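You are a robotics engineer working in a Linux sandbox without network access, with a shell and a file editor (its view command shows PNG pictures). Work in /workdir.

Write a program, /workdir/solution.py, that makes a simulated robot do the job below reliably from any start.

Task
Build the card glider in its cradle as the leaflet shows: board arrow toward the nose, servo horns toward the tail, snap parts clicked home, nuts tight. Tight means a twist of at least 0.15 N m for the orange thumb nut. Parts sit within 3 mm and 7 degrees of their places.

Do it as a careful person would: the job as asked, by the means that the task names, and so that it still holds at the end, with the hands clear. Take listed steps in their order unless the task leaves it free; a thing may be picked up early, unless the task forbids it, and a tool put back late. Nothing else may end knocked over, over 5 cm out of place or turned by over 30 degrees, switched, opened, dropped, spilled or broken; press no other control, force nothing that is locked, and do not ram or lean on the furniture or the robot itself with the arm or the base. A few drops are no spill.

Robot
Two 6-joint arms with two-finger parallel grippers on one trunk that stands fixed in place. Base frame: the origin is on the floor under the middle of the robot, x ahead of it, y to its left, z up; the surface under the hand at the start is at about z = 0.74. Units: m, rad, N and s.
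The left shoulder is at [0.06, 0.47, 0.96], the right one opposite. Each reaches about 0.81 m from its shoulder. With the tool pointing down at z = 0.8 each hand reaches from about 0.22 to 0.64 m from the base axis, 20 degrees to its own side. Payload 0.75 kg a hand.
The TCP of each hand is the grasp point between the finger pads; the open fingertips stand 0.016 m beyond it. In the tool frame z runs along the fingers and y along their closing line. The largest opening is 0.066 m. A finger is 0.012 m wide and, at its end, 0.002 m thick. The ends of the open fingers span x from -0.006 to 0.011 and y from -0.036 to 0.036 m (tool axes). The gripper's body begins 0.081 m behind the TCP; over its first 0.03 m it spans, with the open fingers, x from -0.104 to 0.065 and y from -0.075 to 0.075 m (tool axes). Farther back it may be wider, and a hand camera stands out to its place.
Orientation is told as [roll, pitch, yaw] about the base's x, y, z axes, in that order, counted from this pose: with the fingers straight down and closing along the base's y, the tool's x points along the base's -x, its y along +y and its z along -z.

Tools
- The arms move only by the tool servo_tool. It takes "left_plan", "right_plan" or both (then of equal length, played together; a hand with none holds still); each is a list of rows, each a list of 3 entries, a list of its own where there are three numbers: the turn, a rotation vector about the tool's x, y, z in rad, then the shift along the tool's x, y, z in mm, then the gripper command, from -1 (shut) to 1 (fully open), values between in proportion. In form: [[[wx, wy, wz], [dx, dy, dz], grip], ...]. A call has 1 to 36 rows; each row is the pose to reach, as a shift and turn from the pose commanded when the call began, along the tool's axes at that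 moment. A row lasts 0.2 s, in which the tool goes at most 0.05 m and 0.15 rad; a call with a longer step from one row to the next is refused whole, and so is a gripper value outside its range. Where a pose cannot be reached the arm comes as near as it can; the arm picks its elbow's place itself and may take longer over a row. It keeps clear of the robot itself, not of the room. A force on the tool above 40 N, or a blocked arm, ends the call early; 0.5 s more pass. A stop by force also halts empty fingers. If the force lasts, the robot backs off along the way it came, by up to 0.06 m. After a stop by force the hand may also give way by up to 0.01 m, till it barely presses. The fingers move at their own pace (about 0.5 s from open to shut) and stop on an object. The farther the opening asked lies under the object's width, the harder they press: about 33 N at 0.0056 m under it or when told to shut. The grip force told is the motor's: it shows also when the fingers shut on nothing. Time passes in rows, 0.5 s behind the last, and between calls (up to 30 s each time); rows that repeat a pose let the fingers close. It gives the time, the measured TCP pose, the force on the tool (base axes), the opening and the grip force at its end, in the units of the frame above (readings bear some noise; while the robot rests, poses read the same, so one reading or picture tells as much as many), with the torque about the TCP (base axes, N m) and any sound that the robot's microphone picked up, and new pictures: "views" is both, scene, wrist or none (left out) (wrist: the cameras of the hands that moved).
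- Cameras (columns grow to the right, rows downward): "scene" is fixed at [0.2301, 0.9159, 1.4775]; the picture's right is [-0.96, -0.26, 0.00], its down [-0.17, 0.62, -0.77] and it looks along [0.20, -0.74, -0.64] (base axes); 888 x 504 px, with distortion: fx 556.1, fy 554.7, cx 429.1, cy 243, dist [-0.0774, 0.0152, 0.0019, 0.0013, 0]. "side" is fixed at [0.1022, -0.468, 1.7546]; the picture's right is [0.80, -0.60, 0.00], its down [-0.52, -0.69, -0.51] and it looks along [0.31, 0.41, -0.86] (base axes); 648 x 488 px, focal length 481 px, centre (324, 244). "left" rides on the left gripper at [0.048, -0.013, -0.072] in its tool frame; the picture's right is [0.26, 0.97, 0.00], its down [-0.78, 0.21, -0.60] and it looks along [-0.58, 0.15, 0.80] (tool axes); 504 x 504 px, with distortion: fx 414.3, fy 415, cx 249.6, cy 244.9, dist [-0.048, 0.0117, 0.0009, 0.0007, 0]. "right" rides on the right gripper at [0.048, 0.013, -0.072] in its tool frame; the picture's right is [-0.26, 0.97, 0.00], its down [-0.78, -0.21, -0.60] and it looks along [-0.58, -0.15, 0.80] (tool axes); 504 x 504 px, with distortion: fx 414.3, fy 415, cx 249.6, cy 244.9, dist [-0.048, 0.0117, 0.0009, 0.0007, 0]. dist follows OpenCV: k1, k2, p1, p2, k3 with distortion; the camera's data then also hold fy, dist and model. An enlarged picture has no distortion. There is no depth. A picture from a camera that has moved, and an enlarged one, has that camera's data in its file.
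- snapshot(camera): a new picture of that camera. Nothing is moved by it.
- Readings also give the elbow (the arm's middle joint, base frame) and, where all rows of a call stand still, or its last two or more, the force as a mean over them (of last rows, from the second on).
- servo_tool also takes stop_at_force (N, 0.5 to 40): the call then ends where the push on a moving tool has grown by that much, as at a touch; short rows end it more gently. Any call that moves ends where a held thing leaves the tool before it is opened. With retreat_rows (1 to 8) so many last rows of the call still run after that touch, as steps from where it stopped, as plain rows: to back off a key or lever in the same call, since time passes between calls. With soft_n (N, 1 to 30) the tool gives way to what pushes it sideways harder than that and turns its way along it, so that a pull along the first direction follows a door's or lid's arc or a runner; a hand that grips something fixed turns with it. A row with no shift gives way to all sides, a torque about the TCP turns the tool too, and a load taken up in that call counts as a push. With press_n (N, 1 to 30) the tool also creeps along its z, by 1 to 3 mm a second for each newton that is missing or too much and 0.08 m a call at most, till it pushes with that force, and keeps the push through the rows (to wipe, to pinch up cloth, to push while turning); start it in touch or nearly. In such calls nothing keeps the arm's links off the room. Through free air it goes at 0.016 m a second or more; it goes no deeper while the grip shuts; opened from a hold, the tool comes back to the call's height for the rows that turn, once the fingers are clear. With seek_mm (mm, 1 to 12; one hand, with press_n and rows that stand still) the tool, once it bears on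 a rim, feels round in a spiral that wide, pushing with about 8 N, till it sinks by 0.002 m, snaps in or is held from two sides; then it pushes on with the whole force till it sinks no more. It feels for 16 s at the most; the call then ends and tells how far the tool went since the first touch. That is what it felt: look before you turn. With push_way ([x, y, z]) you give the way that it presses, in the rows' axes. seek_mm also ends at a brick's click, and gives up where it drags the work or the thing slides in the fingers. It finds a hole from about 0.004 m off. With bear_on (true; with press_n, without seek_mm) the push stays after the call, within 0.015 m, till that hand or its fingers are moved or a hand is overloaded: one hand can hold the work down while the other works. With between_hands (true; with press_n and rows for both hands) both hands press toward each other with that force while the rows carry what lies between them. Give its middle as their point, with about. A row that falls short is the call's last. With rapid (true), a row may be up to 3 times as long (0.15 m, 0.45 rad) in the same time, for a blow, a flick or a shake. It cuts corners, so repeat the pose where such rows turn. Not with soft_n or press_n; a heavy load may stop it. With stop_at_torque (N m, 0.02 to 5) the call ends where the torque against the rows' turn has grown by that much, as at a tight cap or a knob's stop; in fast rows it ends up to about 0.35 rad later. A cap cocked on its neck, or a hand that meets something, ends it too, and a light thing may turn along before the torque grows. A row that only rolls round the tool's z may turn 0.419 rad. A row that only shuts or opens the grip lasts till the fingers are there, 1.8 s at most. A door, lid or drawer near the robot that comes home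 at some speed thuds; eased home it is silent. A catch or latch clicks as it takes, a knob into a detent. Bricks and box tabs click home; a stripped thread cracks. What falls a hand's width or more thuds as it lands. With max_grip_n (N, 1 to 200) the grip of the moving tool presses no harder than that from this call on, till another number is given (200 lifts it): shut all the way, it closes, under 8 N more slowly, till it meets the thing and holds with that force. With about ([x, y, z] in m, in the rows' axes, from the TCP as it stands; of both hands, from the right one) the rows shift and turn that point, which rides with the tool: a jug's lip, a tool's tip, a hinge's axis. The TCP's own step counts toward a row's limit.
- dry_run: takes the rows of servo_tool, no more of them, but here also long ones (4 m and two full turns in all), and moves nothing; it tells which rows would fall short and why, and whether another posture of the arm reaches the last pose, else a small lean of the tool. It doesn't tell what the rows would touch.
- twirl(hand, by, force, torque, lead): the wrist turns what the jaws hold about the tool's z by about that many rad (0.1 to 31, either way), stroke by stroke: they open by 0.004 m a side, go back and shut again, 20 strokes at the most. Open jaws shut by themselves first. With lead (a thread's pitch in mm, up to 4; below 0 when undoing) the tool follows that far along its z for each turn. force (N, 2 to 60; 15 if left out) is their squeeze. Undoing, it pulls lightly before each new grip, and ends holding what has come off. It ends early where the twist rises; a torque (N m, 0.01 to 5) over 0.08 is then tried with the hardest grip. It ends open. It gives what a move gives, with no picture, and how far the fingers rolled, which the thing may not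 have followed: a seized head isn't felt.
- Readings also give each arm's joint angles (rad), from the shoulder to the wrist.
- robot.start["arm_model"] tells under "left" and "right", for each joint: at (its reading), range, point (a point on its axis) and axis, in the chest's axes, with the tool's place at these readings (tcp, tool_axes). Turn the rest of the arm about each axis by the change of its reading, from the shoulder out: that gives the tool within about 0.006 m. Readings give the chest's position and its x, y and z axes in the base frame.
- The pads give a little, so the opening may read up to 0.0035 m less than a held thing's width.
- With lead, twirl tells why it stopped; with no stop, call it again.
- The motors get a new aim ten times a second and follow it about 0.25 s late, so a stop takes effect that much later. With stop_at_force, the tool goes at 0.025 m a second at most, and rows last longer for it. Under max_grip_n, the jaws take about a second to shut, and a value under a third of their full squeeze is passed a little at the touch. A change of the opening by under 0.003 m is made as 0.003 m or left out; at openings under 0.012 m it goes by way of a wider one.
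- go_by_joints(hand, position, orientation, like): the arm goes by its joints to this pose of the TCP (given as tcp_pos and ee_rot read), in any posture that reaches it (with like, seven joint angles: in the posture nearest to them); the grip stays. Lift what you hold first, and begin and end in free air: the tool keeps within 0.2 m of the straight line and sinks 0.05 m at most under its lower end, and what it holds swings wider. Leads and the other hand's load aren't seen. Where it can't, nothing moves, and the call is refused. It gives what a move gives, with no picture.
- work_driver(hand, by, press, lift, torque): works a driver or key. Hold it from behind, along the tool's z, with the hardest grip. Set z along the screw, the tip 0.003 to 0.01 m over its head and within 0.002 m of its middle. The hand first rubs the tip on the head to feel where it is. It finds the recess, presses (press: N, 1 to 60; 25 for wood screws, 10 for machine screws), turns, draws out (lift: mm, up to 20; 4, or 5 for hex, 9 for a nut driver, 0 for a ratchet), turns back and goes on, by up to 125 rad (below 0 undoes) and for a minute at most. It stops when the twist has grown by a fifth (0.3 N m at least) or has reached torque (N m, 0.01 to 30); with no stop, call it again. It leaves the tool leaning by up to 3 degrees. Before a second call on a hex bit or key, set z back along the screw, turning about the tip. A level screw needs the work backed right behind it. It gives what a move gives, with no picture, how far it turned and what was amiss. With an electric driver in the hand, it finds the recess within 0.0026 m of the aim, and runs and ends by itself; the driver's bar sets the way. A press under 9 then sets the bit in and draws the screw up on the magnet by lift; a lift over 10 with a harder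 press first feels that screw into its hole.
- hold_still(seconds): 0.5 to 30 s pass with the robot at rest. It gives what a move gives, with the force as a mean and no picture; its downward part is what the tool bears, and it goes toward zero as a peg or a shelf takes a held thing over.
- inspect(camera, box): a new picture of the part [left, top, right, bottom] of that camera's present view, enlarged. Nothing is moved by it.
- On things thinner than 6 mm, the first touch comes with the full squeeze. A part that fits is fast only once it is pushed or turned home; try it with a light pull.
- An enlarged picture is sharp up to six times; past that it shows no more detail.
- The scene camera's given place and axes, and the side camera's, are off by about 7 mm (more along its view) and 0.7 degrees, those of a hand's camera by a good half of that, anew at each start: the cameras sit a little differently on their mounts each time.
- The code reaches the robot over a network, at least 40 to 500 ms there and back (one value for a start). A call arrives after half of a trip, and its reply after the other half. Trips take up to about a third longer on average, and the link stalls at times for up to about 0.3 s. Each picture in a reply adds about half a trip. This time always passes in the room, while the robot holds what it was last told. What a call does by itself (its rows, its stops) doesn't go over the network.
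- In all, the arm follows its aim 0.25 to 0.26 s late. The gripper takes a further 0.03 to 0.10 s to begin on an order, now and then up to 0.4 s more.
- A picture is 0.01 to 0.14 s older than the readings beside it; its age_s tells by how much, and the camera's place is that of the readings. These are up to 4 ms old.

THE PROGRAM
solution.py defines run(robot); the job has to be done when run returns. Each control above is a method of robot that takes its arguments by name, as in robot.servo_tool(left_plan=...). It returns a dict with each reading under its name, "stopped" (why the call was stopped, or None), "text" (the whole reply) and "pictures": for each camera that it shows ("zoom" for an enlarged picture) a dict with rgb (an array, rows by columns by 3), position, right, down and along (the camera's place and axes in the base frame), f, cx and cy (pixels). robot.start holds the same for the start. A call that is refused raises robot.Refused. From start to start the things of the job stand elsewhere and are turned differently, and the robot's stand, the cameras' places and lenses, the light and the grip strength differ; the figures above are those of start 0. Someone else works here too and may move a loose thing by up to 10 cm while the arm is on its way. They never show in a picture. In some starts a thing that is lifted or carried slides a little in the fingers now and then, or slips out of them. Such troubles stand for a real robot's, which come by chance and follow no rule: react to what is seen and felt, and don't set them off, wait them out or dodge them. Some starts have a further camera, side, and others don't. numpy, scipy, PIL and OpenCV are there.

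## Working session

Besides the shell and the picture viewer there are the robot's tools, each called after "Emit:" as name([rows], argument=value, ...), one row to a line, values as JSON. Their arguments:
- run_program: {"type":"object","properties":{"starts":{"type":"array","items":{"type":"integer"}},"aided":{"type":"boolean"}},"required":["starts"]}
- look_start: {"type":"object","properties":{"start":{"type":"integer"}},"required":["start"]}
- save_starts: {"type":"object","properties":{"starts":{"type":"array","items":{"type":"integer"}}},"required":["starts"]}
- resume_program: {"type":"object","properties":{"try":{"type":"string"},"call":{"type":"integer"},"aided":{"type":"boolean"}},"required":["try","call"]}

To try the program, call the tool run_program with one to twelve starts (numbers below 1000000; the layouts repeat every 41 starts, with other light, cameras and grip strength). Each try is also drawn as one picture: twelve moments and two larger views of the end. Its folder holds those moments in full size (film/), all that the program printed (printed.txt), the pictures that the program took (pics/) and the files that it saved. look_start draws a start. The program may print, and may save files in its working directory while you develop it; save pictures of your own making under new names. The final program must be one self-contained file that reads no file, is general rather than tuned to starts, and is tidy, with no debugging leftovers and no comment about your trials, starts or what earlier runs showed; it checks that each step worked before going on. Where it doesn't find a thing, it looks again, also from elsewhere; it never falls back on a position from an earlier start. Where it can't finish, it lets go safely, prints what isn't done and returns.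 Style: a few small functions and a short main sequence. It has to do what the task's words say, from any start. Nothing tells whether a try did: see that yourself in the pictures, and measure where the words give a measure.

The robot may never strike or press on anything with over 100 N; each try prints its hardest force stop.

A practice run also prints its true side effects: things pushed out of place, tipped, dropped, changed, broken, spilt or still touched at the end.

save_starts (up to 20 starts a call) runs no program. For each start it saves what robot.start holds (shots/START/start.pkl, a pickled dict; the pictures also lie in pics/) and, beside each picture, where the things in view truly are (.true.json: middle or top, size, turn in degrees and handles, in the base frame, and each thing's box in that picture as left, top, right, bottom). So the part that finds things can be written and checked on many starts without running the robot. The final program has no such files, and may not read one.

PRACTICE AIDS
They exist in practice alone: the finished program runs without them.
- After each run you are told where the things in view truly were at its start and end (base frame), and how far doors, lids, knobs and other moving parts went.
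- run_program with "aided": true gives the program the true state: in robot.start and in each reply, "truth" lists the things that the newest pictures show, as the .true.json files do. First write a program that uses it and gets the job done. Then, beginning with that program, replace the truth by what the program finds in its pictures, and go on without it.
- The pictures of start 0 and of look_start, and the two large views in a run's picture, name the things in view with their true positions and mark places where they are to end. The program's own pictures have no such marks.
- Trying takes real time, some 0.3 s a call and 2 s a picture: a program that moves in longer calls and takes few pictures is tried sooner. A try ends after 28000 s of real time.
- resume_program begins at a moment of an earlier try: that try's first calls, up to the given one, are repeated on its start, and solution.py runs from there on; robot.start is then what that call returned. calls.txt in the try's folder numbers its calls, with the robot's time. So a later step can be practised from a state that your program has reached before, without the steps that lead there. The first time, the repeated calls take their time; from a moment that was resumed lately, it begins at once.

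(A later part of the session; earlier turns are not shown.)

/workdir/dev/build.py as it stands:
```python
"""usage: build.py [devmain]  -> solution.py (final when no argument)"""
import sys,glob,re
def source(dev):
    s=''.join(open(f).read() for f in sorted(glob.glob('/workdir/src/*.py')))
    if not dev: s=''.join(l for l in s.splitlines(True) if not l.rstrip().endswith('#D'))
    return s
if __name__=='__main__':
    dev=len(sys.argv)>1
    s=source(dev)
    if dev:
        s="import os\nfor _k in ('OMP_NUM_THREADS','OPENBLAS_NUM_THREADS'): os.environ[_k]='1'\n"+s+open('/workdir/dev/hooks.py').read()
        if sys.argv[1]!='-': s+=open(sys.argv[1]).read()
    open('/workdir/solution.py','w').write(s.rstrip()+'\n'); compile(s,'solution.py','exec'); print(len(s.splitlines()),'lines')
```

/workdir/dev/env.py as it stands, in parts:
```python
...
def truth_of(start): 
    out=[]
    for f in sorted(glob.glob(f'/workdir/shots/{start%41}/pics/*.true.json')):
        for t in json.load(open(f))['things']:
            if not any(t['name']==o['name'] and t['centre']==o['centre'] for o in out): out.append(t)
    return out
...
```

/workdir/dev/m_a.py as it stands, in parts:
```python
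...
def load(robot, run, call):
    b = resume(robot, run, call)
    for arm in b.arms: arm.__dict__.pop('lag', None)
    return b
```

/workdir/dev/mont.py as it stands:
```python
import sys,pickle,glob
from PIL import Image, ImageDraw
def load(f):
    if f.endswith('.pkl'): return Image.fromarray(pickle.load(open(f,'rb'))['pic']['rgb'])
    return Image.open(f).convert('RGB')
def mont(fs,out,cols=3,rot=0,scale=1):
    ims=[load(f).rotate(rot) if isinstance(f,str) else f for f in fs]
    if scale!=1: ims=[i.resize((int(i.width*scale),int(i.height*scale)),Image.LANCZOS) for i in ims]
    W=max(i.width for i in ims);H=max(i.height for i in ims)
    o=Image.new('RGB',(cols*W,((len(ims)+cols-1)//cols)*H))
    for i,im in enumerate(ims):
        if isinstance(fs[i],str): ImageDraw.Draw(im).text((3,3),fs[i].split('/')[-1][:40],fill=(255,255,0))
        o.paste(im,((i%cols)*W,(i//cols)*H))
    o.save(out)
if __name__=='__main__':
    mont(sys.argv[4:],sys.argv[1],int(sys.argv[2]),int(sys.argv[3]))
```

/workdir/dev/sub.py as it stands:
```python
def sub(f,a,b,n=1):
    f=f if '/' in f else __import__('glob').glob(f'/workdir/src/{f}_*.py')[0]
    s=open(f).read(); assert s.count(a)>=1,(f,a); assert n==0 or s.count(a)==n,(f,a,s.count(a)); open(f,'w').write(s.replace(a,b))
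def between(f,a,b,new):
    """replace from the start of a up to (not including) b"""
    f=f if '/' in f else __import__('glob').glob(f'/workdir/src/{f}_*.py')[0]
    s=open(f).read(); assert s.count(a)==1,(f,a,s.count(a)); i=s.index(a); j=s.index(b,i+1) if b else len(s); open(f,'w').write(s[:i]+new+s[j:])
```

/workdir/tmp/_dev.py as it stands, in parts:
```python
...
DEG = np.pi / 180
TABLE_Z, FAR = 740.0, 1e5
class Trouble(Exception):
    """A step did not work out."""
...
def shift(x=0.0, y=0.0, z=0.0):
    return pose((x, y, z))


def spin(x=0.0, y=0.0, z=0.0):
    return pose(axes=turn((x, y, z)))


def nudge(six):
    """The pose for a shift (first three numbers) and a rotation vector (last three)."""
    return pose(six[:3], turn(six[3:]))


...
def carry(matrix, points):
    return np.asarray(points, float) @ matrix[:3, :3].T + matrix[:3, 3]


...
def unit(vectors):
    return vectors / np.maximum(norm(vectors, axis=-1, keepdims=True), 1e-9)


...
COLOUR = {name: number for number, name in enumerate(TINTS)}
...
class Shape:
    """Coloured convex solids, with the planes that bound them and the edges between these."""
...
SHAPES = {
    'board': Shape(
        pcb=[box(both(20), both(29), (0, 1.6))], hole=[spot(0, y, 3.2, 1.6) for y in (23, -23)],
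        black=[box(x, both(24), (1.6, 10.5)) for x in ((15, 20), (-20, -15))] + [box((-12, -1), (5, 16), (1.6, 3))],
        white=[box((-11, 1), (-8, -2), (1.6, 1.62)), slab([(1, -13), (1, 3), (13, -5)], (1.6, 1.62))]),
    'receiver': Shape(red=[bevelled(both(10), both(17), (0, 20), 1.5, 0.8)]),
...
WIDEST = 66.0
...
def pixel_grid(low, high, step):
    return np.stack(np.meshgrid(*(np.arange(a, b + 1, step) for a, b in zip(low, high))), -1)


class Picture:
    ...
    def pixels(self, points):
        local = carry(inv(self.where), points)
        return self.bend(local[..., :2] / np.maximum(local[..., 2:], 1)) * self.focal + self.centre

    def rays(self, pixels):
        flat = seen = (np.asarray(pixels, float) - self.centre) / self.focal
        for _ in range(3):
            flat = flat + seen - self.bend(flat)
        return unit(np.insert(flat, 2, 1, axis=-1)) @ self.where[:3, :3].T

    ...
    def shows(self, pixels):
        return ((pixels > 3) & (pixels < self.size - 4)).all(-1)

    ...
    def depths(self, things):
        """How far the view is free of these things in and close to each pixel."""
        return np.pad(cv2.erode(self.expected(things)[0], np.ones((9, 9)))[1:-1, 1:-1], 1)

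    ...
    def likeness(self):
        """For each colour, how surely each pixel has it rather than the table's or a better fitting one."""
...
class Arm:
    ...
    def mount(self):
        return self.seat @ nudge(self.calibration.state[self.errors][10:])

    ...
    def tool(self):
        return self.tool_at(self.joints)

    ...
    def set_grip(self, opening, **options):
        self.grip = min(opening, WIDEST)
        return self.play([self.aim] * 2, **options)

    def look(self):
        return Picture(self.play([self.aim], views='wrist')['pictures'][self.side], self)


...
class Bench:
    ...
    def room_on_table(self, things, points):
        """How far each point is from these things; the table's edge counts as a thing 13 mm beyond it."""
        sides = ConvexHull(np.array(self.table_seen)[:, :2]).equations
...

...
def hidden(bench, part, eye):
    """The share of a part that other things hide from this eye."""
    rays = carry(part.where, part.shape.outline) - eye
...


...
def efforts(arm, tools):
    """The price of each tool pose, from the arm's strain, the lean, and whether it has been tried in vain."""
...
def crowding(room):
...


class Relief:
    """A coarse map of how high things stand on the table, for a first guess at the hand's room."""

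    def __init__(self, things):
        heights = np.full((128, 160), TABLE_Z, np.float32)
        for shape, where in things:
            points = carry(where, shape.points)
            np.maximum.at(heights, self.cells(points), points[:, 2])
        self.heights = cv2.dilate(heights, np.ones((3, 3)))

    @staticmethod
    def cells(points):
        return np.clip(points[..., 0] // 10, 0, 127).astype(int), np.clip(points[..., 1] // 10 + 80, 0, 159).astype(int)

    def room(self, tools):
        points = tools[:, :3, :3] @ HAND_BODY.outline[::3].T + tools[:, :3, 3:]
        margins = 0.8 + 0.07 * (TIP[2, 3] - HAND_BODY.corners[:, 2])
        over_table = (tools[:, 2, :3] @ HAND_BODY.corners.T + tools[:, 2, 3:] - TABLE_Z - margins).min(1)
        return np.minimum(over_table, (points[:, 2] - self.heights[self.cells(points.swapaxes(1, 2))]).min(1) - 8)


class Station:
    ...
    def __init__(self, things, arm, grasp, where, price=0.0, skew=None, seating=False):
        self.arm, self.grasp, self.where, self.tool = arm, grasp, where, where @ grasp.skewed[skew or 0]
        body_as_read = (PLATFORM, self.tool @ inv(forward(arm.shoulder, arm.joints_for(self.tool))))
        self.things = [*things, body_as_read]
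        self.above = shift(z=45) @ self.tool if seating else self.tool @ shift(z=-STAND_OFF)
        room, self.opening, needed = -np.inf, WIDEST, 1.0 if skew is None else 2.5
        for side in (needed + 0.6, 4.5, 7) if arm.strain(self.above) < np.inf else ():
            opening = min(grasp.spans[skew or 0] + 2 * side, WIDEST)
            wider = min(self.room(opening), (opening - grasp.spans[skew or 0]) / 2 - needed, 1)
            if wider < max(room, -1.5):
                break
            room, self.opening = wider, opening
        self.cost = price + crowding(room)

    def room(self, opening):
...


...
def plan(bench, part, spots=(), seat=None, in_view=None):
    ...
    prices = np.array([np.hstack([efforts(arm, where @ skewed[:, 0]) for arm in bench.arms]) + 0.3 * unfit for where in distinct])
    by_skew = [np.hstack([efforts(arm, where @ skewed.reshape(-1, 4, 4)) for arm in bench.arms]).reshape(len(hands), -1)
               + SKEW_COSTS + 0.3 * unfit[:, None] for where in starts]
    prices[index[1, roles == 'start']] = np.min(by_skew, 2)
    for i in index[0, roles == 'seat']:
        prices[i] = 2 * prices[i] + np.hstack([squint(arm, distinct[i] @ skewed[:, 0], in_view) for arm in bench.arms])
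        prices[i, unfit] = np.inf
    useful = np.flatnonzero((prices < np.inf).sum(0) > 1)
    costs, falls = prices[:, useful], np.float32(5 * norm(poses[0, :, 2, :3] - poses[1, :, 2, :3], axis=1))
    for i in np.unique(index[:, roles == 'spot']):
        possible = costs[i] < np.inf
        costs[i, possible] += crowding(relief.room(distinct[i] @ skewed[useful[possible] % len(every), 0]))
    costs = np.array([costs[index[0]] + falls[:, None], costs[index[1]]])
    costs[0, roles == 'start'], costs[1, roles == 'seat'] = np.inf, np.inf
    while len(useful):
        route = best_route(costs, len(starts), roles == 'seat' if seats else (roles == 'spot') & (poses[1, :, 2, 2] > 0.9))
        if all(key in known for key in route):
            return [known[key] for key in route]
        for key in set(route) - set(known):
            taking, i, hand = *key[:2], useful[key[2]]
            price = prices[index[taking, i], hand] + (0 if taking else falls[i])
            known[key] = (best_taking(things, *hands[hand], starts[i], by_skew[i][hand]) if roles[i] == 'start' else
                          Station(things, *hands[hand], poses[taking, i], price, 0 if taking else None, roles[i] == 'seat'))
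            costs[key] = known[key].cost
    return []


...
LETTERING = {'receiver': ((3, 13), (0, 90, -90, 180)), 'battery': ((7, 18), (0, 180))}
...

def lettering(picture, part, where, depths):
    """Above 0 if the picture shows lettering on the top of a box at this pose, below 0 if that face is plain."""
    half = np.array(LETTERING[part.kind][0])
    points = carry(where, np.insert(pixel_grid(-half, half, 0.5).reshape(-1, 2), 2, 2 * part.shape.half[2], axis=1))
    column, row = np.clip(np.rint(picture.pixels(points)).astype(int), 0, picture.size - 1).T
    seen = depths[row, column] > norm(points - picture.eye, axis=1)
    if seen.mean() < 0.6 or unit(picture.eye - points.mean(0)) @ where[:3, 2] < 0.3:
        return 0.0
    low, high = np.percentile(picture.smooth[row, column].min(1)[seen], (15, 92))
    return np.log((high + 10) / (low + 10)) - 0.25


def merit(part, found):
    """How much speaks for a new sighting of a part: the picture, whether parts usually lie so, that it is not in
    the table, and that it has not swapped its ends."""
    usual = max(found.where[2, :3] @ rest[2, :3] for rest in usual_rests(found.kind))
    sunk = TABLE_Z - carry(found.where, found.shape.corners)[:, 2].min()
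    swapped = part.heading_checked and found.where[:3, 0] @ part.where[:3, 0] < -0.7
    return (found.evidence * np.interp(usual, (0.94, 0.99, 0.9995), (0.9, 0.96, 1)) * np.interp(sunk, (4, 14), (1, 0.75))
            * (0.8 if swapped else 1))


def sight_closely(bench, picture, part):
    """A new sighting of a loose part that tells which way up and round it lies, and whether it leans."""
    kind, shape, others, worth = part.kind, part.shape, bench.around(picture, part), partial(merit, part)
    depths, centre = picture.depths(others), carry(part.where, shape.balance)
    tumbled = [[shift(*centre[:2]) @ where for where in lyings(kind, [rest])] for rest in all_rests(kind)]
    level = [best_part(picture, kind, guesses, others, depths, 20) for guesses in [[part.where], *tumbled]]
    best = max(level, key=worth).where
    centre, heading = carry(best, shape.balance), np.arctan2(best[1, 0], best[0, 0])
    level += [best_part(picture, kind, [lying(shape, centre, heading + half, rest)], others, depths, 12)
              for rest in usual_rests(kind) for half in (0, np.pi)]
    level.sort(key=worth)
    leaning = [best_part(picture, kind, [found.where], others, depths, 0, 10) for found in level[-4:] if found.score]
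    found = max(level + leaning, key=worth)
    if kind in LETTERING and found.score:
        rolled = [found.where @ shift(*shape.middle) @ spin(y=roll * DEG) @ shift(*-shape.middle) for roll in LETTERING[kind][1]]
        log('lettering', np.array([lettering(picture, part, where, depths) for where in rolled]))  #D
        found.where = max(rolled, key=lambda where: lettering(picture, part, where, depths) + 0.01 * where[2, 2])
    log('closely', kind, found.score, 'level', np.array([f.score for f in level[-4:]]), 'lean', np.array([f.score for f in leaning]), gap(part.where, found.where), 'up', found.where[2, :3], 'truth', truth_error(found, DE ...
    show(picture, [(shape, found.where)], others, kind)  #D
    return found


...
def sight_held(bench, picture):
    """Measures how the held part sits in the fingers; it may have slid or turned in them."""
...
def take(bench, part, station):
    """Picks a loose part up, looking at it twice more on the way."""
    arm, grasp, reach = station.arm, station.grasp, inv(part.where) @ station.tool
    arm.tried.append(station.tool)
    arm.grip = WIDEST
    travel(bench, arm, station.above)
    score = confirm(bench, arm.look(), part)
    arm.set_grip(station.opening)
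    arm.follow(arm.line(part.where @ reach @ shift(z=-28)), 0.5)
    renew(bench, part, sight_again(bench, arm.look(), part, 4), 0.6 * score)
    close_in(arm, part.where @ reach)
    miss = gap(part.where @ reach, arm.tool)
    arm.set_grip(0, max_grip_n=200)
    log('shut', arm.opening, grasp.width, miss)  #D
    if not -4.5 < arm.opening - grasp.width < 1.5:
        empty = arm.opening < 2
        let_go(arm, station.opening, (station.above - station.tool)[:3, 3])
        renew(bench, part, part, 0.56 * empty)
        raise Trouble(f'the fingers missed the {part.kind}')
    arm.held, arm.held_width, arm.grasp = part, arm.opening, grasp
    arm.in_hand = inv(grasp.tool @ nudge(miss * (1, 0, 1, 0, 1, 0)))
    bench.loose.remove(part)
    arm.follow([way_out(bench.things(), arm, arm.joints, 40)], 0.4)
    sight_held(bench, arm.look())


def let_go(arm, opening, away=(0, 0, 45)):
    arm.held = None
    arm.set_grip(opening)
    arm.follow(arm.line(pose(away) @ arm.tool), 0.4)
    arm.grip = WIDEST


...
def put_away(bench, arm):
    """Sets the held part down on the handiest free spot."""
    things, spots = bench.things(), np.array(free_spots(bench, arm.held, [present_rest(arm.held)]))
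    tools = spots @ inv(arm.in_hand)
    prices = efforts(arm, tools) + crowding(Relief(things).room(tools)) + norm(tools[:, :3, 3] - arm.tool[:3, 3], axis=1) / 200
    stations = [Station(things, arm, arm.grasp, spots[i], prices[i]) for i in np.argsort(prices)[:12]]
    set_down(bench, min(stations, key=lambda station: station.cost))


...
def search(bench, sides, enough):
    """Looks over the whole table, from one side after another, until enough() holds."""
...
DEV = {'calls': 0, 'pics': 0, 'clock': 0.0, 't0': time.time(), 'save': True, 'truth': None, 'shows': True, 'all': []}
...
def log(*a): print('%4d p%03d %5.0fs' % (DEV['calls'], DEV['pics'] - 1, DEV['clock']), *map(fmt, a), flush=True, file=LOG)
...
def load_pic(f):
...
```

View /workdir/tmp/a.png

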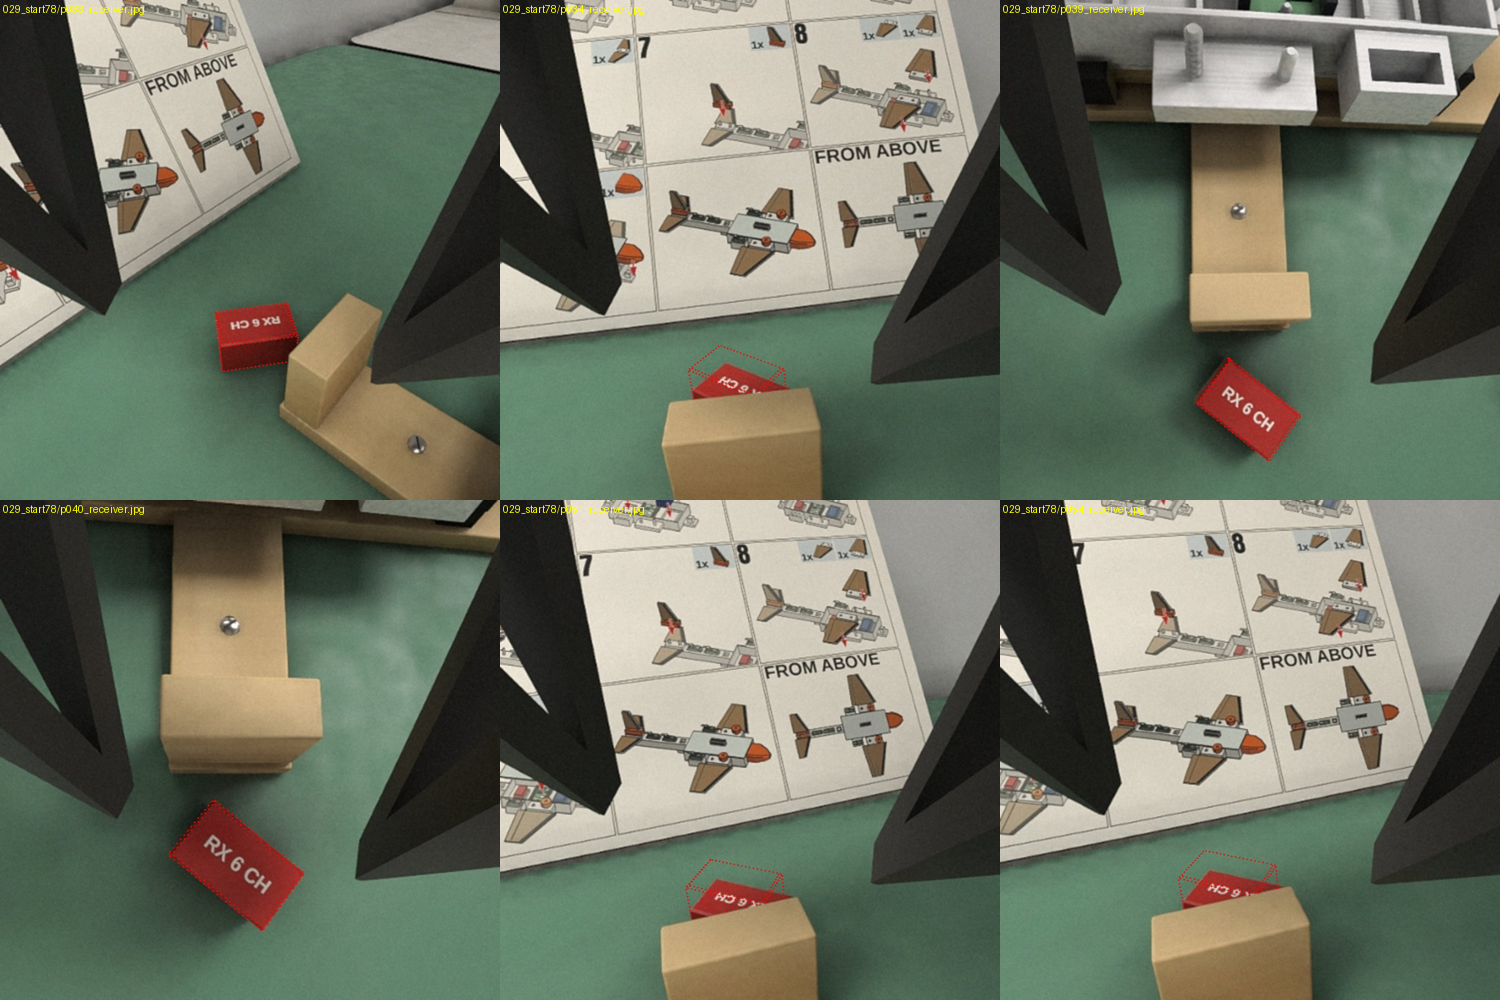

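```bash
cd /workdir && ls runs/027_start7/ov | tail -22 | tr '\n' ' '; sed -n '/CHECKPOINT receiver/,$p' runs/027_start7/log.txt | grep -E "closely|PLAN|again|shut|TROUBLE|SLIDE|slid" | cut -c1-230 | head -20; sed -n 72,113p src/03_kit.py; grep -n "^def finger" -B3 -A40 src/02_shape.py src/03_kit.py | head -5
```

```text
p048_nose.jpg p048_receiver.jpg p049_receiver.jpg p050_receiver.jpg p051_cradle.jpg p051_nose.jpg p051_receiver.jpg p052_receiver.jpg p053_cradle.jpg p053_nose.jpg p053_receiver.jpg p054_receiver.jpg p055_cradle.jpg p055_nose.jpg p055_receiver.jpg p056_receiver.jpg p057_cradle.jpg p057_nose.jpg p057_receiver.jpg p058_cradle.jpg p058_nose.jpg p058_receiver.jpg   94 p029   274s closely receiver 0.65 level [0.65 0.65 0.65 0.65] lean [0.65 0.65 0.65 0.65] [0.31 0.55 0.07 | 0.44 -1.18 179.96] up [ 0.   -0.01  1.  ] truth [ -2.26 -12.39   0.2   -1.51   0.57]
  94 p029   274s again nose 0.87 [0.08 -0.98 -1.43 | -0.26 -0.06 0.20] 2.86
  94 p029   274s PLAN receiver | right w20 o31 c12.7 lean 44 at [620.  14.] | right w20 o34 c6.2 lean 45 at [ 390. -100.] | left w20 o34 c1.8 lean 30 at [ 390. -100.] | left w20 o23 c4.0 lean 30 at [460. 106.]
  97 p030   290s again receiver 0.63 [-0.68 1.47 0.15 | 0.25 -0.15 0.32] 2.24
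 100 p031   294s again receiver 0.65 [0.05 -0.10 -0.28 | 0.30 -0.03 0.06] 2.45
 104 p031   302s shut 0.00 20 [0.77 0.00 -1.33 | -0.07 0.06 -0.44]
 106 p031   306s TROUBLE the fingers missed the receiver
 110 p032   316s closely receiver 0.65 level [0.61 0.62 0.65 0.65] lean [0.61 0.62 0.65 0.65] [5.85 5.53 -0.66 | -0.58 0.12 15.36] up [ 0.   -0.01  1.  ] truth [ -1.54 -11.48  -0.62  -0.76   0.63]
 110 p032   316s again nose 0.87 [0.27 0.71 0.01 | -0.13 -0.10 0.22] 2.87
 110 p032   316s PLAN receiver
 110 p032   316s SLIDE receiver right [-1.93 -5.48 13.93] [  8.68 -49.24   0.  ] 50.00
 113 p033   343s again receiver 0.58 [-0.21 1.14 0.99 | -0.00 -0.19 0.13] 2.08
 122 p033   360s    slid [9.06 -48.69 -2.05 | -3.46 2.83 -0.03] [20.6, 12.0, -11.6]
 129 p034   377s closely receiver 0.00 level [0. 0. 0. 0.] lean [] [-633.76 -79.57 -739.85 | 0.65 0.14 10.63] up [0. 0. 1.] truth [-629.  -29. -740.   10.    0.]
 129 p034   377s TROUBLE the receiver is not where it was
 137 p038   398s closely receiver 0.73 level [0.72 0.73 0.73 0.73] lean [0.73 0.73 0.73 0.73] [-0.04 0.51 0.13 | -0.22 -0.10 0.11] up [-0. -0.  1.] truth [ -1.47 -10.44  -0.12  -0.75   0.06]
 137 p038   398s again nose 0.80 [-14.79 10.27 0.19 | 0.54 0.14 -1.74] 2.88
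 137 p038   398s PLAN receiver
 137 p038   398s SLIDE receiver right [-1.53 -5.87 13.82] [-25.  -43.3   0. ] 50.00
 140 p039   425s again receiver 0.64 [-0.23 0.46 -0.64 | -0.19 -0.01 0.10] 2.25
    black=[solid * (end, 1, 1) for end in (1, -1)
           for solid in mirrored(box((85.3, 93), (31, 42), (8, 26.5)), box((68, 84), (42, 51), (8, 26.5)))],
    wood=[box((-262, 118), both(54), (0, 8)), box((-5, 35), both(150), (0, 8)), box((-83, 105), both(27), (8, 22)),
          box((-246, -207), both(12), (8, 29)), *mirrored(box((-5, 35), (132.3, 148), (8, 42.8)))])
CRADLE = Shape(**HULL.by_colour, **STAND.by_colour)
LEAFLET = Shape(paper=[np.vstack([box((0, 3), both(210), (4,)), box((152, 155), both(210), (268,))]),
                       box((0, 190), both(210), (0, 4))])
PLATFORM = Shape(black=[box((-200, 176), both(590), (780, 838)),
                        *mirrored(round_solid(60, 470, (85, 838), (85, 1000)))])
HAND_BODY = Shape(black=[box((-25, 32), both(76), (-112, -81)), box((-106, -20), both(32), (-160, -98)),
                         box((38, 68), both(26), (-92, -60)), box(both(45), both(45), (-245, -112))])
FINGER_SECTIONS = [(-1.4, 8.6, 0, 1.8, 16), (-14.7, 16.3, 3.7, 18.4, -22.1), (-22.3, 22.5, 5.8, 24.6, -44),
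                   (-25, 27, 6, 24, -52), (-19, 19, 7, 24, -81)]
TIP = shift(3.6, 0, 16)
WIDEST = 66.0
# The leaflet's order: what goes where in the cradle.
STEPS = [
    ('board', (-4, 0, 33)), ('receiver', (-54, 0, 24.5)), ('battery', (48, 0, 24.5)), ('boom', (-170.5, 0, 29)),
    ('servo', (-45, 57, 32.2)), ('servo', (-45, -57, 32.2)), ('servo', (-137, 0, 32)), ('servo', (-181, 0, 32)),
    ('tailplane', (-230, 0, 51)), ('fin', (-230, 0, 61)), ('left wing', (18, 58, 43)), ('right wing', (18, -58, 43)),
    ('nut', (33, 58, 53)), ('nut', (33, -58, 53)), ('hatch', (0, 0, 48)), ('nose', (115, 0, 29))]


def shadow(steps):
    """The room between the parts of these steps and the table."""
    seated = [SHAPES[kind].corners + place for kind, place in steps]
    return Shape(glass=[np.vstack([corners, corners * (1, 1, 0)]) for corners in seated])


def finger(opening, sections=FINGER_SECTIONS):
    rings = [box((x0, x1), (opening / 2 + inner, opening / 2 + outer), (z,)) for x0, x1, inner, outer, z in sections]
    return list(map(np.vstack, zip(rings, rings[1:])))


@lru_cache(None)
def hand_points(opening):
    """Points on the hand, and the room that each should keep."""
    end, rest = Shape(black=finger(opening)[:1]), Shape(black=finger(opening)[1:])
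    points = np.vstack([*mirrored(end.corners, end.skin(3.5), rest.skin(9)), HAND_BODY.corners, HAND_BODY.skin(20)])
    return points, 0.8 + 0.07 * (TIP[2, 3] - points[:, 2])


src/03_kit.py-98-    return Shape(glass=[np.vstack([corners, corners * (1, 1, 0)]) for corners in seated])
src/03_kit.py-99-
src/03_kit.py-100-
src/03_kit.py:101:def finger(opening, sections=FINGER_SECTIONS):
src/03_kit.py-102-    rings = [box((x0, x1), (opening / 2 + inner, opening / 2 + outer), (z,)) for x0, x1, inner, outer, z in sections]
```

```bash
cd /workdir && o=runs/027_start7/ov; dev/m 3 500 $o/p029_receiver.jpg $o/p030_receiver.jpg $o/p031_receiver.jpg $o/p032_receiver.jpg $o/p033_receiver.jpg $o/p038_receiver.jpg; dev/py - <<'E'
from env import *
for t in truth_of(7): print(t['name'],t['centre'],t['yaw'],t['tilt'])
b,p=load_pic('/workdir/runs/027_start7/rec/p029.pkl')
print(b.calibration.state[:3], (b.calibration.state[3:19]/DEG).round(1), (b.calibration.state[19:]/DEG).round(1))
E
```

```text
glider battery [0.695, -0.307, 0.751] 47.0 0
glider receiver [0.622, 0.026, 0.75] -25.0 0
card tailplane [0.375, 0.331, 0.745] -16.0 0
glider servo [0.353, 0.159, 0.757] 53.0 0
glider servo [0.31, 0.189, 0.757] -84.0 0
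glider servo [0.283, 0.078, 0.757] -11.0 0
glider servo [0.261, 0.325, 0.757] -92.0 0
left card wing [0.457, -0.188, 0.745] -104.0 0
right card wing [0.308, -0.118, 0.745] -173.0 0
glider control board [0.638, 0.171, 0.745] 178.0 0
glider tail boom [0.455, 0.494, 0.762] -91.0 0
card tail fin [0.538, 0.309, 0.75] -75.0 88
glider nose [0.606, -0.059, 0.752] 136.0 0
clear glider hatch [0.591, 0.53, 0.751] -66.0 0
orange thumb nut [0.472, -0.359, 0.749] -111.0 0
orange thumb nut [0.352, -0.011, 0.749] 152.0 0
[459.76  51.98  -1.58] [  0.1   0.2  -0.3  -2.8  -1.2  -0.5  -0.    0.   -0.1  -0.1 217.8  61.8 640.1  -0.1   0.2  -0.4] [  -0.2    0.5   -0.    -2.6    2.4    1.6   -0.2    0.    -0.1   -0.2  194.6   22.8 -117.8    0.6   -0.2   -0.3]
```

View /workdir/tmp/a.png

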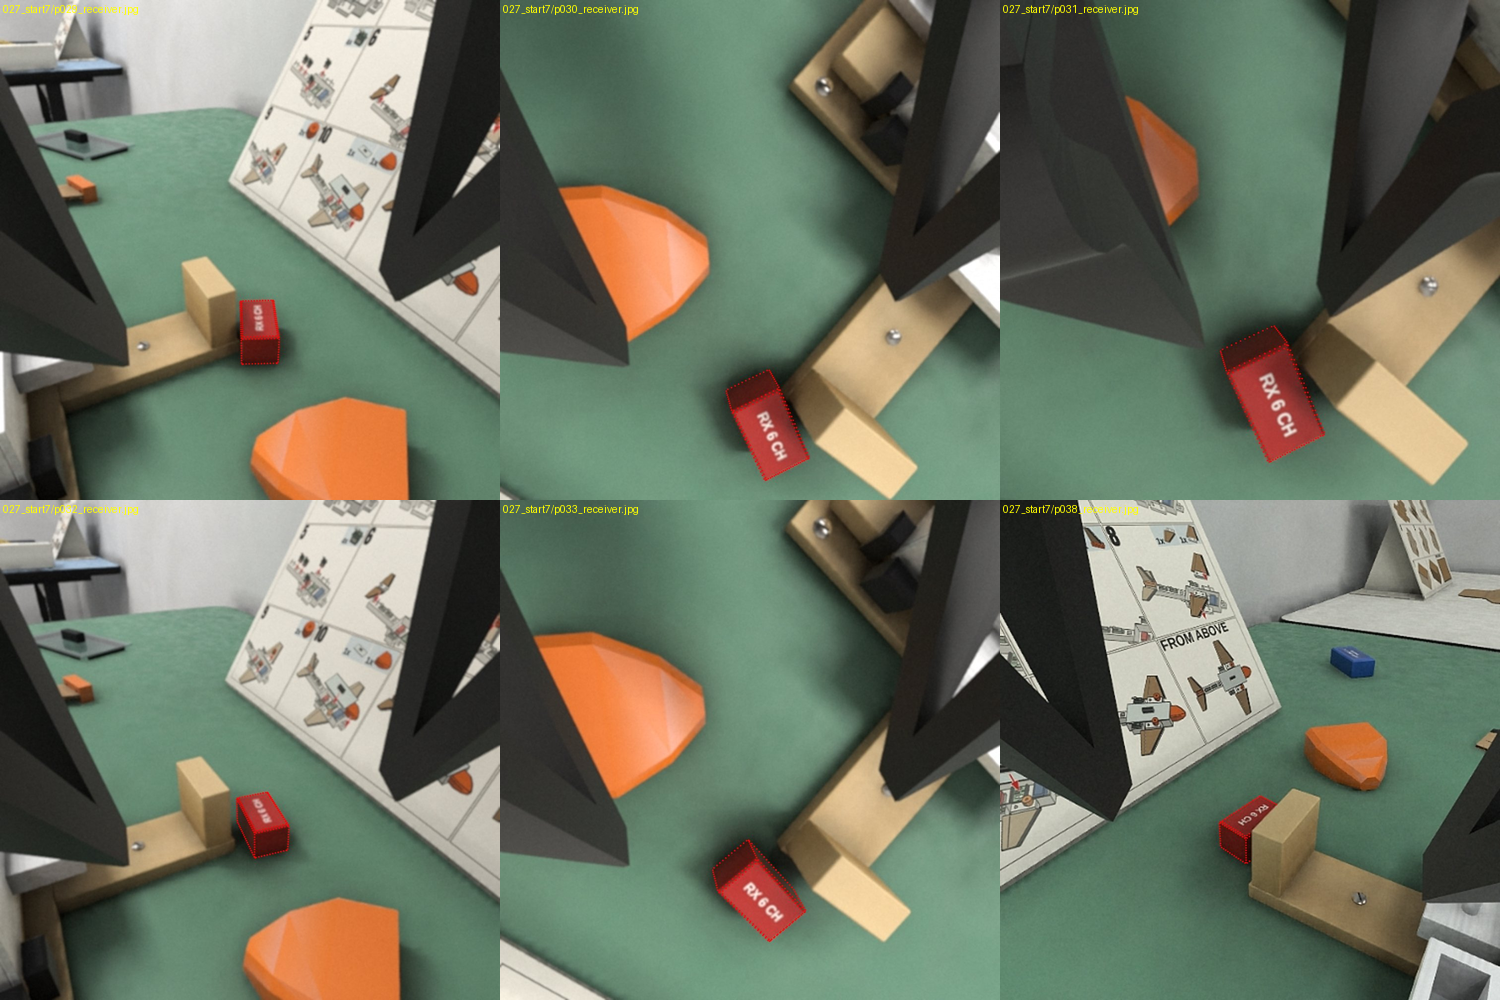

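```bash
cd /workdir && dev/py - <<'E'
from sub import *
# boom: pegs tell which way a boom on its side lies
between('09', '''def lettering(picture''', '''def merit(''', '''def lettering(picture, part, where, depths):
    """Above 0 if the picture shows lettering on the top of a box at this pose, below 0 if that face is plain."""
    half = np.array(LETTERING[part.kind][0])
    points = carry(where, np.insert(pixel_grid(-half, half, 0.5).reshape(-1, 2), 2, 2 * part.shape.half[2], axis=1))
    seen = depths[picture.index(points)] > norm(points - picture.eye, axis=1)
    if seen.mean() < 0.6 or unit(picture.eye - points.mean(0)) @ where[:3, 2] < 0.3:
        return 0.0
    low, high = np.percentile(picture.smooth[picture.index(points[seen])].min(1), (15, 92))
    return np.log((high + 10) / (low + 10)) - 0.25


def by_its_pegs(picture, where, others):
    """Of the four poses in which the beam of a boom on its side is the same, the one whose pegs the picture shows."""
    free = picture.depths([*others, (Shape(white=SHAPES['boom'].by_colour['white'][:1]), where)]) >= FAR
    whiteness = (picture.likeness[COLOUR['white']] - 0.5) * free
    pegs = np.array(list(itertools.product((-72.5, -46.5), [0], range(28, 42))))
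    turned = [where @ shift(z=11) @ spin(*np.pi * axis) @ shift(z=-11) for axis in np.eye(4, 3, -1)]
    log('pegs', np.array([whiteness[picture.index(carry(where, pegs))].mean() for where in turned]))  #D
    return max(turned, key=lambda where: round(5 * whiteness[picture.index(carry(where, pegs))].mean()))


''')
sub('09', '''    log('closely', kind''', '''    if kind == 'boom' and abs(found.where[2, 2]) < 0.5:
        found.where = by_its_pegs(picture, found.where, others)
    log('closely', kind''')
sub('04', '''    def rays(self, pixels):''', '''    def index(self, points):
        """The rows and columns at which these points are seen, or the nearest ones on the picture's border."""
        return tuple(np.clip(np.rint(self.pixels(points)).astype(int), 0, self.size - 1).T[::-1])

    def rays(self, pixels):''')
# askew holds
sub('09', '''    if not -4.5 < arm.opening - grasp.width < 1.5:
''', '''    if not grasp.width - 4.5 < arm.opening < station.span + 1.5:
''')
sub('09', '''    arm.in_hand = inv(grasp.tool @ nudge(miss * (1, 0, 1, 0, 1, 0)))
''', '''    askew = arm.opening > grasp.width + 1.5
    arm.in_hand = inv((reach if askew else grasp.tool) @ nudge(miss * (1, 0, 1, 0, 1, 0)))
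''')
sub('09', '''    sight_held(bench, arm.look())


def let_go(arm, opening, away=(0, 0, 45)):
    arm.held = None
    arm.set_grip(opening)
''', '''    sight_held(bench, arm.look())
    if askew:
        raise Trouble(f'the {part.kind} is held askew')


def let_go(arm, opening, away=(0, 0, 45)):
    opening, arm.held = max(opening, arm.opening + 3 if arm.held else 0), None
    arm.set_grip(opening)
''')
sub('08', '''        room, self.opening, needed = -np.inf, WIDEST, 1.0 if skew is None else 2.5
''', '''        room, self.opening, self.span, needed = -np.inf, WIDEST, grasp.spans[skew or 0], 1.0 if skew is None else 2.5
''')
sub('08', '''opening = min(grasp.spans[skew or 0] + 2 * side, WIDEST)''', '''opening = min(self.span + 2 * side, WIDEST)''')
sub('08', '''(opening - grasp.spans[skew or 0]) / 2''', '''(opening - self.span) / 2''')
# hidden from the approaching camera; table's edge
sub('08', '''            costs[key] = known[key].cost
''', '''            if roles[i] == 'start':
                known[key].cost += 10 * hidden(bench, part, (known[key].above @ hands[hand][0].mount())[:3, 3]) ** 2
            costs[key] = known[key].cost
''')
sub('08', '''    costs, falls = prices[:, useful], np.float32(5 * norm(poses[0, :, 2, :3] - poses[1, :, 2, :3], axis=1))
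''', '''    costs, risks = prices[:, useful], np.float32(5 * norm(poses[0, :, 2, :3] - poses[1, :, 2, :3], axis=1) + brink(bench, poses[1]))
''')
sub('08', 'falls[:, None]', 'risks[:, None]')
sub('08', 'falls[i]', 'risks[i]')
sub('08', '''class Relief:''', '''def brink(bench, poses):
    """The price of letting go near the table's edge, where a part that slips may be lost."""
    return 3 - bench.room_on_table([], poses[:, :3, 3]) * 0.03


class Relief:''')
sub('09', '''    prices = efforts(arm, tools) + crowding(Relief(things).room(tools)) + norm(tools[:, :3, 3] - arm.tool[:3, 3], axis=1) / 200
''', '''    prices = (efforts(arm, tools) + crowding(Relief(things).room(tools)) + brink(bench, spots)
              + norm(tools[:, :3, 3] - arm.tool[:3, 3], axis=1) / 200)
''')
E
cat > tmp/t55.py <<'E'
from env import *
import re
for f in sorted(glob.glob('/workdir/runs/02[5689]_start*/log.txt')):
    for l in open(f):
        m=re.search(r'p(\d+) .*closely boom .* up \[(.*?)\] truth \[(.*)\]',l)
        if m and abs(float(m.group(2).split()[2]))<0.5 and abs(float(m.group(3).split()[1]))<50 and abs(float(m.group(3).split()[0]))<50:
            b,p=load_pic(os.path.dirname(f)+f'/rec/p{m.group(1)}.pkl'); DEV['shows']=False
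            print(f[14:-8],m.group(1),'was',m.group(3))
            sight_closely(b,p,[q for q in b.loose if q.kind=='boom'][0])
E
timeout 500 dev/py tmp/t55.py | sed -E 's/level.*up/up/' | cut -c1-160; dev/py - <<'E'
import pickle
s=pickle.load(open('/workdir/shots/7/start.pkl','rb'))
for j in s['arm_model']['right']['joints'] if 'joints' in s['arm_model']['right'] else s['arm_model']['right']: print(j)
E
```

```text
025_start0 042 was -1.93  1.96 -0.49 -0.38  0.25
 139 p043     0s pegs [ 0.39 -0.5  -0.5   0.  ]
 139 p043     0s closely boom 0.92 up [ 0.    1.   -0.01] truth [-2.31  2.12 -0.21 -0.4   0.34]
025_start11 042 was -2.86 -4.21  7.   -0.98  4.96
 139 p043     0s pegs [ 0.39 -0.5  -0.29 -0.5 ]
 139 p043     0s closely boom 0.79 up [ 0.03  1.   -0.09] truth [-2.86 -4.21  7.   -0.98  4.96]
025_start13 055 was  8.91  1.29  0.19 -0.15  0.04
 220 p056     0s pegs [ 0.39 -0.39 -0.5  -0.5 ]
 220 p056     0s closely boom 0.90 up [-0.01  1.   -0.  ] truth [ 8.91  1.29  0.19 -0.15  0.04]
025_start3 042 was  0.82  3.07 -2.57  0.18 -0.07
 155 p043     0s pegs [ 0.39 -0.5  -0.5  -0.5 ]
 155 p043     0s closely boom 0.91 up [-0.  1.  0.] truth [ 0.82  3.07 -2.57  0.18 -0.07]
025_start4 056 was -3.88  6.04 -1.44  0.36 -0.29
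 231 p057     0s pegs [ 0.39 -0.39 -0.43 -0.48]
 231 p057     0s closely boom 0.79 up [-0.  1.  0.] truth [-3.88  6.04 -1.44  0.36 -0.29]
025_start6 042 was -0.17  0.8   5.39 -0.07  4.46
 141 p043     0s pegs [ 0.19 -0.5  -0.46 -0.5 ]
 141 p043     0s closely boom 0.85 up [ 0.02  1.   -0.08] truth [-0.17  0.8   5.39 -0.07  4.46]
025_start8 059 was  3.49 -5.74 -1.3  -0.11  0.67
 250 p060     0s pegs [ 0.22 -0.18 -0.2  -0.34]
 250 p060     0s closely boom 0.83 up [ 0.    1.   -0.01] truth [ 3.49 -5.74 -1.3  -0.11  0.67]
026_start12 053 was  8.95 -9.82  0.15 -0.82  1.08
 212 p054     0s pegs [ 0.12  0.    0.   -0.14]
 212 p054     0s closely boom 0.83 up [-0.    1.   -0.02] truth [ 8.95 -9.82  0.15 -0.82  1.08]
026_start14 042 was -2.14  3.16 -3.66  0.08 -0.54
 146 p043     0s pegs [ 0.25 -0.3  -0.38 -0.32]
 146 p043     0s closely boom 0.88 up [0.01 1.   0.01] truth [-2.14  3.16 -3.66  0.08 -0.54]
026_start15 045 was  3.42 -0.09 -1.06 -0.44  0.16
 190 p046     0s pegs [ 0.35 -0.5  -0.5  -0.5 ]
 190 p046     0s closely boom 0.86 up [-0.01  1.   -0.  ] truth [ 3.42 -0.09 -1.06 -0.44  0.16]
026_start17 046 was  2.62  1.42 -0.28  0.52  0.17
 172 p047     0s pegs [ 0.19 -0.5  -0.5  -0.23]
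 172 p047     0s closely boom 0.88 up [ 0.01  1.   -0.  ] truth [ 2.6   1.4  -0.27  0.51  0.16]
028_start69 058 was 27.45 -6.18  0.47 -0.18 -0.47
 193 p059     0s pegs [-0.45  0.39 -0.25 -0.43]
 193 p059     0s closely boom 0.77 up [ 0.    1.   -0.01] truth [ 5.68 -3.06  0.29 -0.18  0.47]
028_start69 062 was  5.69 -4.02  1.91 -0.54  1.72
 212 p063     0s pegs [ 0.39 -0.5  -0.5  -0.5 ]
 212 p063     0s closely boom 0.88 up [-0.02  1.   -0.03] truth [ 5.69 -4.02  1.91 -0.54  1.72]
028_start70 046 was 4.55 1.32 0.55 0.17 0.65
 170 p047     0s pegs [ 0.39 -0.43 -0.46 -0.46]
 170 p047     0s closely boom 0.78 up [ 0.01  1.   -0.01] truth [4.55 1.32 0.55 0.17 0.65]
028_start71 046 was   18.44    8.58   -0.93 -179.64   -0.51
 178 p047     0s pegs [-0.46 -0.5   0.39 -0.46]
 178 p047     0s closely boom 0.77 up [ 0.    1.   -0.01] truth [-3.37  5.76 -1.13  0.36  0.51]
028_start71 050 was   -5.4   -16.29   -0.2  -179.75   -0.94
 199 p051     0s pegs [-0.5  -0.5   0.39 -0.5 ]
 199 p051     0s closely boom 0.76 up [ 0.01  1.   -0.02] truth [-3.97  5.66 -0.56  0.25  0.94]
028_start71 054 was  -13.47  -14.42   -0.36 -179.86   -0.22
 220 p055     0s pegs [-0.5  -0.5   0.39 -0.5 ]
 220 p055     0s closely boom 0.78 up [ 0.01  1.   -0.  ] truth [-3.53  5.2  -0.44  0.14  0.22]
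028_start71 058 was   -3.09    5.91   -0.56 -179.72   -0.01
 245 p059     0s pegs [-0.5  -0.5  -0.5   0.39]
 245 p059     0s closely boom 0.78 up [0.01 1.   0.  ] truth [-3.09  5.91 -0.56  0.28 -0.01]
028_start73 053 was  3.99  0.74 -0.86 -0.16  0.3 
 201 p054     0s pegs [ 0.39 -0.45 -0.46 -0.5 ]
 201 p054     0s closely boom 0.77 up [ 0.    1.   -0.01] truth [ 3.99  0.74 -0.86 -0.16  0.3 ]
028_start74 054 was -0.39  1.35 -0.97  0.09 -0.01
 211 p055     0s pegs [ 0.15 -0.48 -0.5  -0.46]
 211 p055     0s closely boom 0.85 up [0. 1. 0.] truth [-0.39  1.35 -0.97  0.09 -0.01]
029_start108 047 was   22.95   -1.88    0.83 -179.61   -0.99
 168 p048     0s pegs [-0.5  -0.48  0.37 -0.41]
 168 p048     0s closely boom 0.77 up [-0.    1.   -0.02] truth [ 0.99 -2.8   0.45  0.39  0.99]
029_start108 051 was    0.11   -2.08    1.26 -179.7    -0.22
 189 p052     0s pegs [-0.5  -0.35 -0.5   0.39]
 189 p052     0s closely boom 0.78 up [0. 1. 0.] truth [ 0.11 -2.08  1.26  0.3  -0.22]
029_start80 051 was -9.06  5.93  5.76  0.98  4.45
 202 p052     0s pegs [ 0.22 -0.5  -0.5  -0.5 ]
 202 p052     0s closely boom 0.84 up [ 0.03  1.   -0.08] truth [-9.06  5.93  5.76  0.98  4.45]
at
range
point
axis
slides
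tcp
tool_axes
```

```bash
cd /workdir; ls; ls src; wc -l src/*; ls runs | tail -15
```

```text
dev
old
ov
pics
runs
shots
solution.py
src
start0
tmp
01_math.py
02_shape.py
03_kit.py
04_see.py
05_arm.py
06_bench.py
07_move.py
08_plan.py
09_work.py
10_nut.py
11_main.py
    71 src/01_math.py
   184 src/02_shape.py
   113 src/03_kit.py
   202 src/04_see.py
   243 src/05_arm.py
   246 src/06_bench.py
   134 src/07_move.py
   295 src/08_plan.py
   347 src/09_work.py
   102 src/10_nut.py
   146 src/11_main.py
  2083 total
028_start73
028_start74
028_start75
029_start101
029_start103
029_start104
029_start105
029_start108
029_start76
029_start77
029_start78
029_start79
029_start80
029_start91
029_start92
```

```bash
cd /workdir; cat tmp/t53.py; cat dev/build.py; cat tmp/t27.py
```

```text
from env import *
import time
for st,kind in [(23,'fin'),(22,'boom'),(10,'boom'),(26,'boom'),(34,'fin')]:
    b=truth_bench(st); p=[q for q in b.loose if q.kind==kind][0]
    t=time.time(); sp=np.array(free_spots(b,p,[present_rest(p)])); c=np.array([carry(s,p.shape.middle) for s in sp])
    place=dict(STEPS)[kind]; seat=b.cradle@shift(*place)
    stations=plan_to_seat(b,p,seat,carry(b.cradle,HULL.middle))
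    print(st,kind,len(sp),c.min(0).round(),c.max(0).round(),[(s.arm.side,round(float(s.cost),1),s.where[:2,3].round()) for s in stations],round(time.time()-t,1))
r='/workdir/runs/028_start67'
b,_=load_pic(f'{r}/rec/p009.pkl'); b.table_seen=[]
log=lambda *a:None
for n in (13,19,20):
    _,p=load_pic(f'{r}/rec/p{n:03d}.pkl'); DEV['shows']=False
    sight_parts(b,p); sight_strays(b,p)
print([(q.kind,round(float(q.score),2)) for q in b.loose], np.min(b.table_seen,0), np.max(b.table_seen,0))
"""usage: build.py [devmain]  -> solution.py (final when no argument)"""
import sys,glob,re
def source(dev):
    s=''.join(open(f).read() for f in sorted(glob.glob('/workdir/src/*.py')))
    if not dev: s=''.join(l for l in s.splitlines(True) if not l.rstrip().endswith('#D'))
    return s
if __name__=='__main__':
    dev=len(sys.argv)>1
    s=source(dev)
    if dev:
        s="import os\nfor _k in ('OMP_NUM_THREADS','OPENBLAS_NUM_THREADS'): os.environ[_k]='1'\n"+s+open('/workdir/dev/hooks.py').read()
        if sys.argv[1]!='-': s+=open(sys.argv[1]).read()
    open('/workdir/solution.py','w').write(s.rstrip()+'\n'); compile(s,'solution.py','exec'); print(len(s.splitlines()),'lines')
# undefined-name check
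import ast,builtins,sys,symtable
s=open('/workdir/solution.py').read(); top=symtable.symtable(s,'s','exec'); g={x.get_name() for x in top.get_symbols() if x.is_assigned() or x.is_imported() or x.is_namespace()}
used=set()
def walk(t):
    for x in t.get_symbols():
        if x.is_referenced() and (x.is_global() or t is top):
            used.add(x.get_name())
            if x.get_name() not in g and not hasattr(builtins,x.get_name()): print('UNDEFINED',t.get_name(),x.get_name())
    for c in t.get_children(): walk(c)
walk(top); print('unused',sorted(g-used))
```

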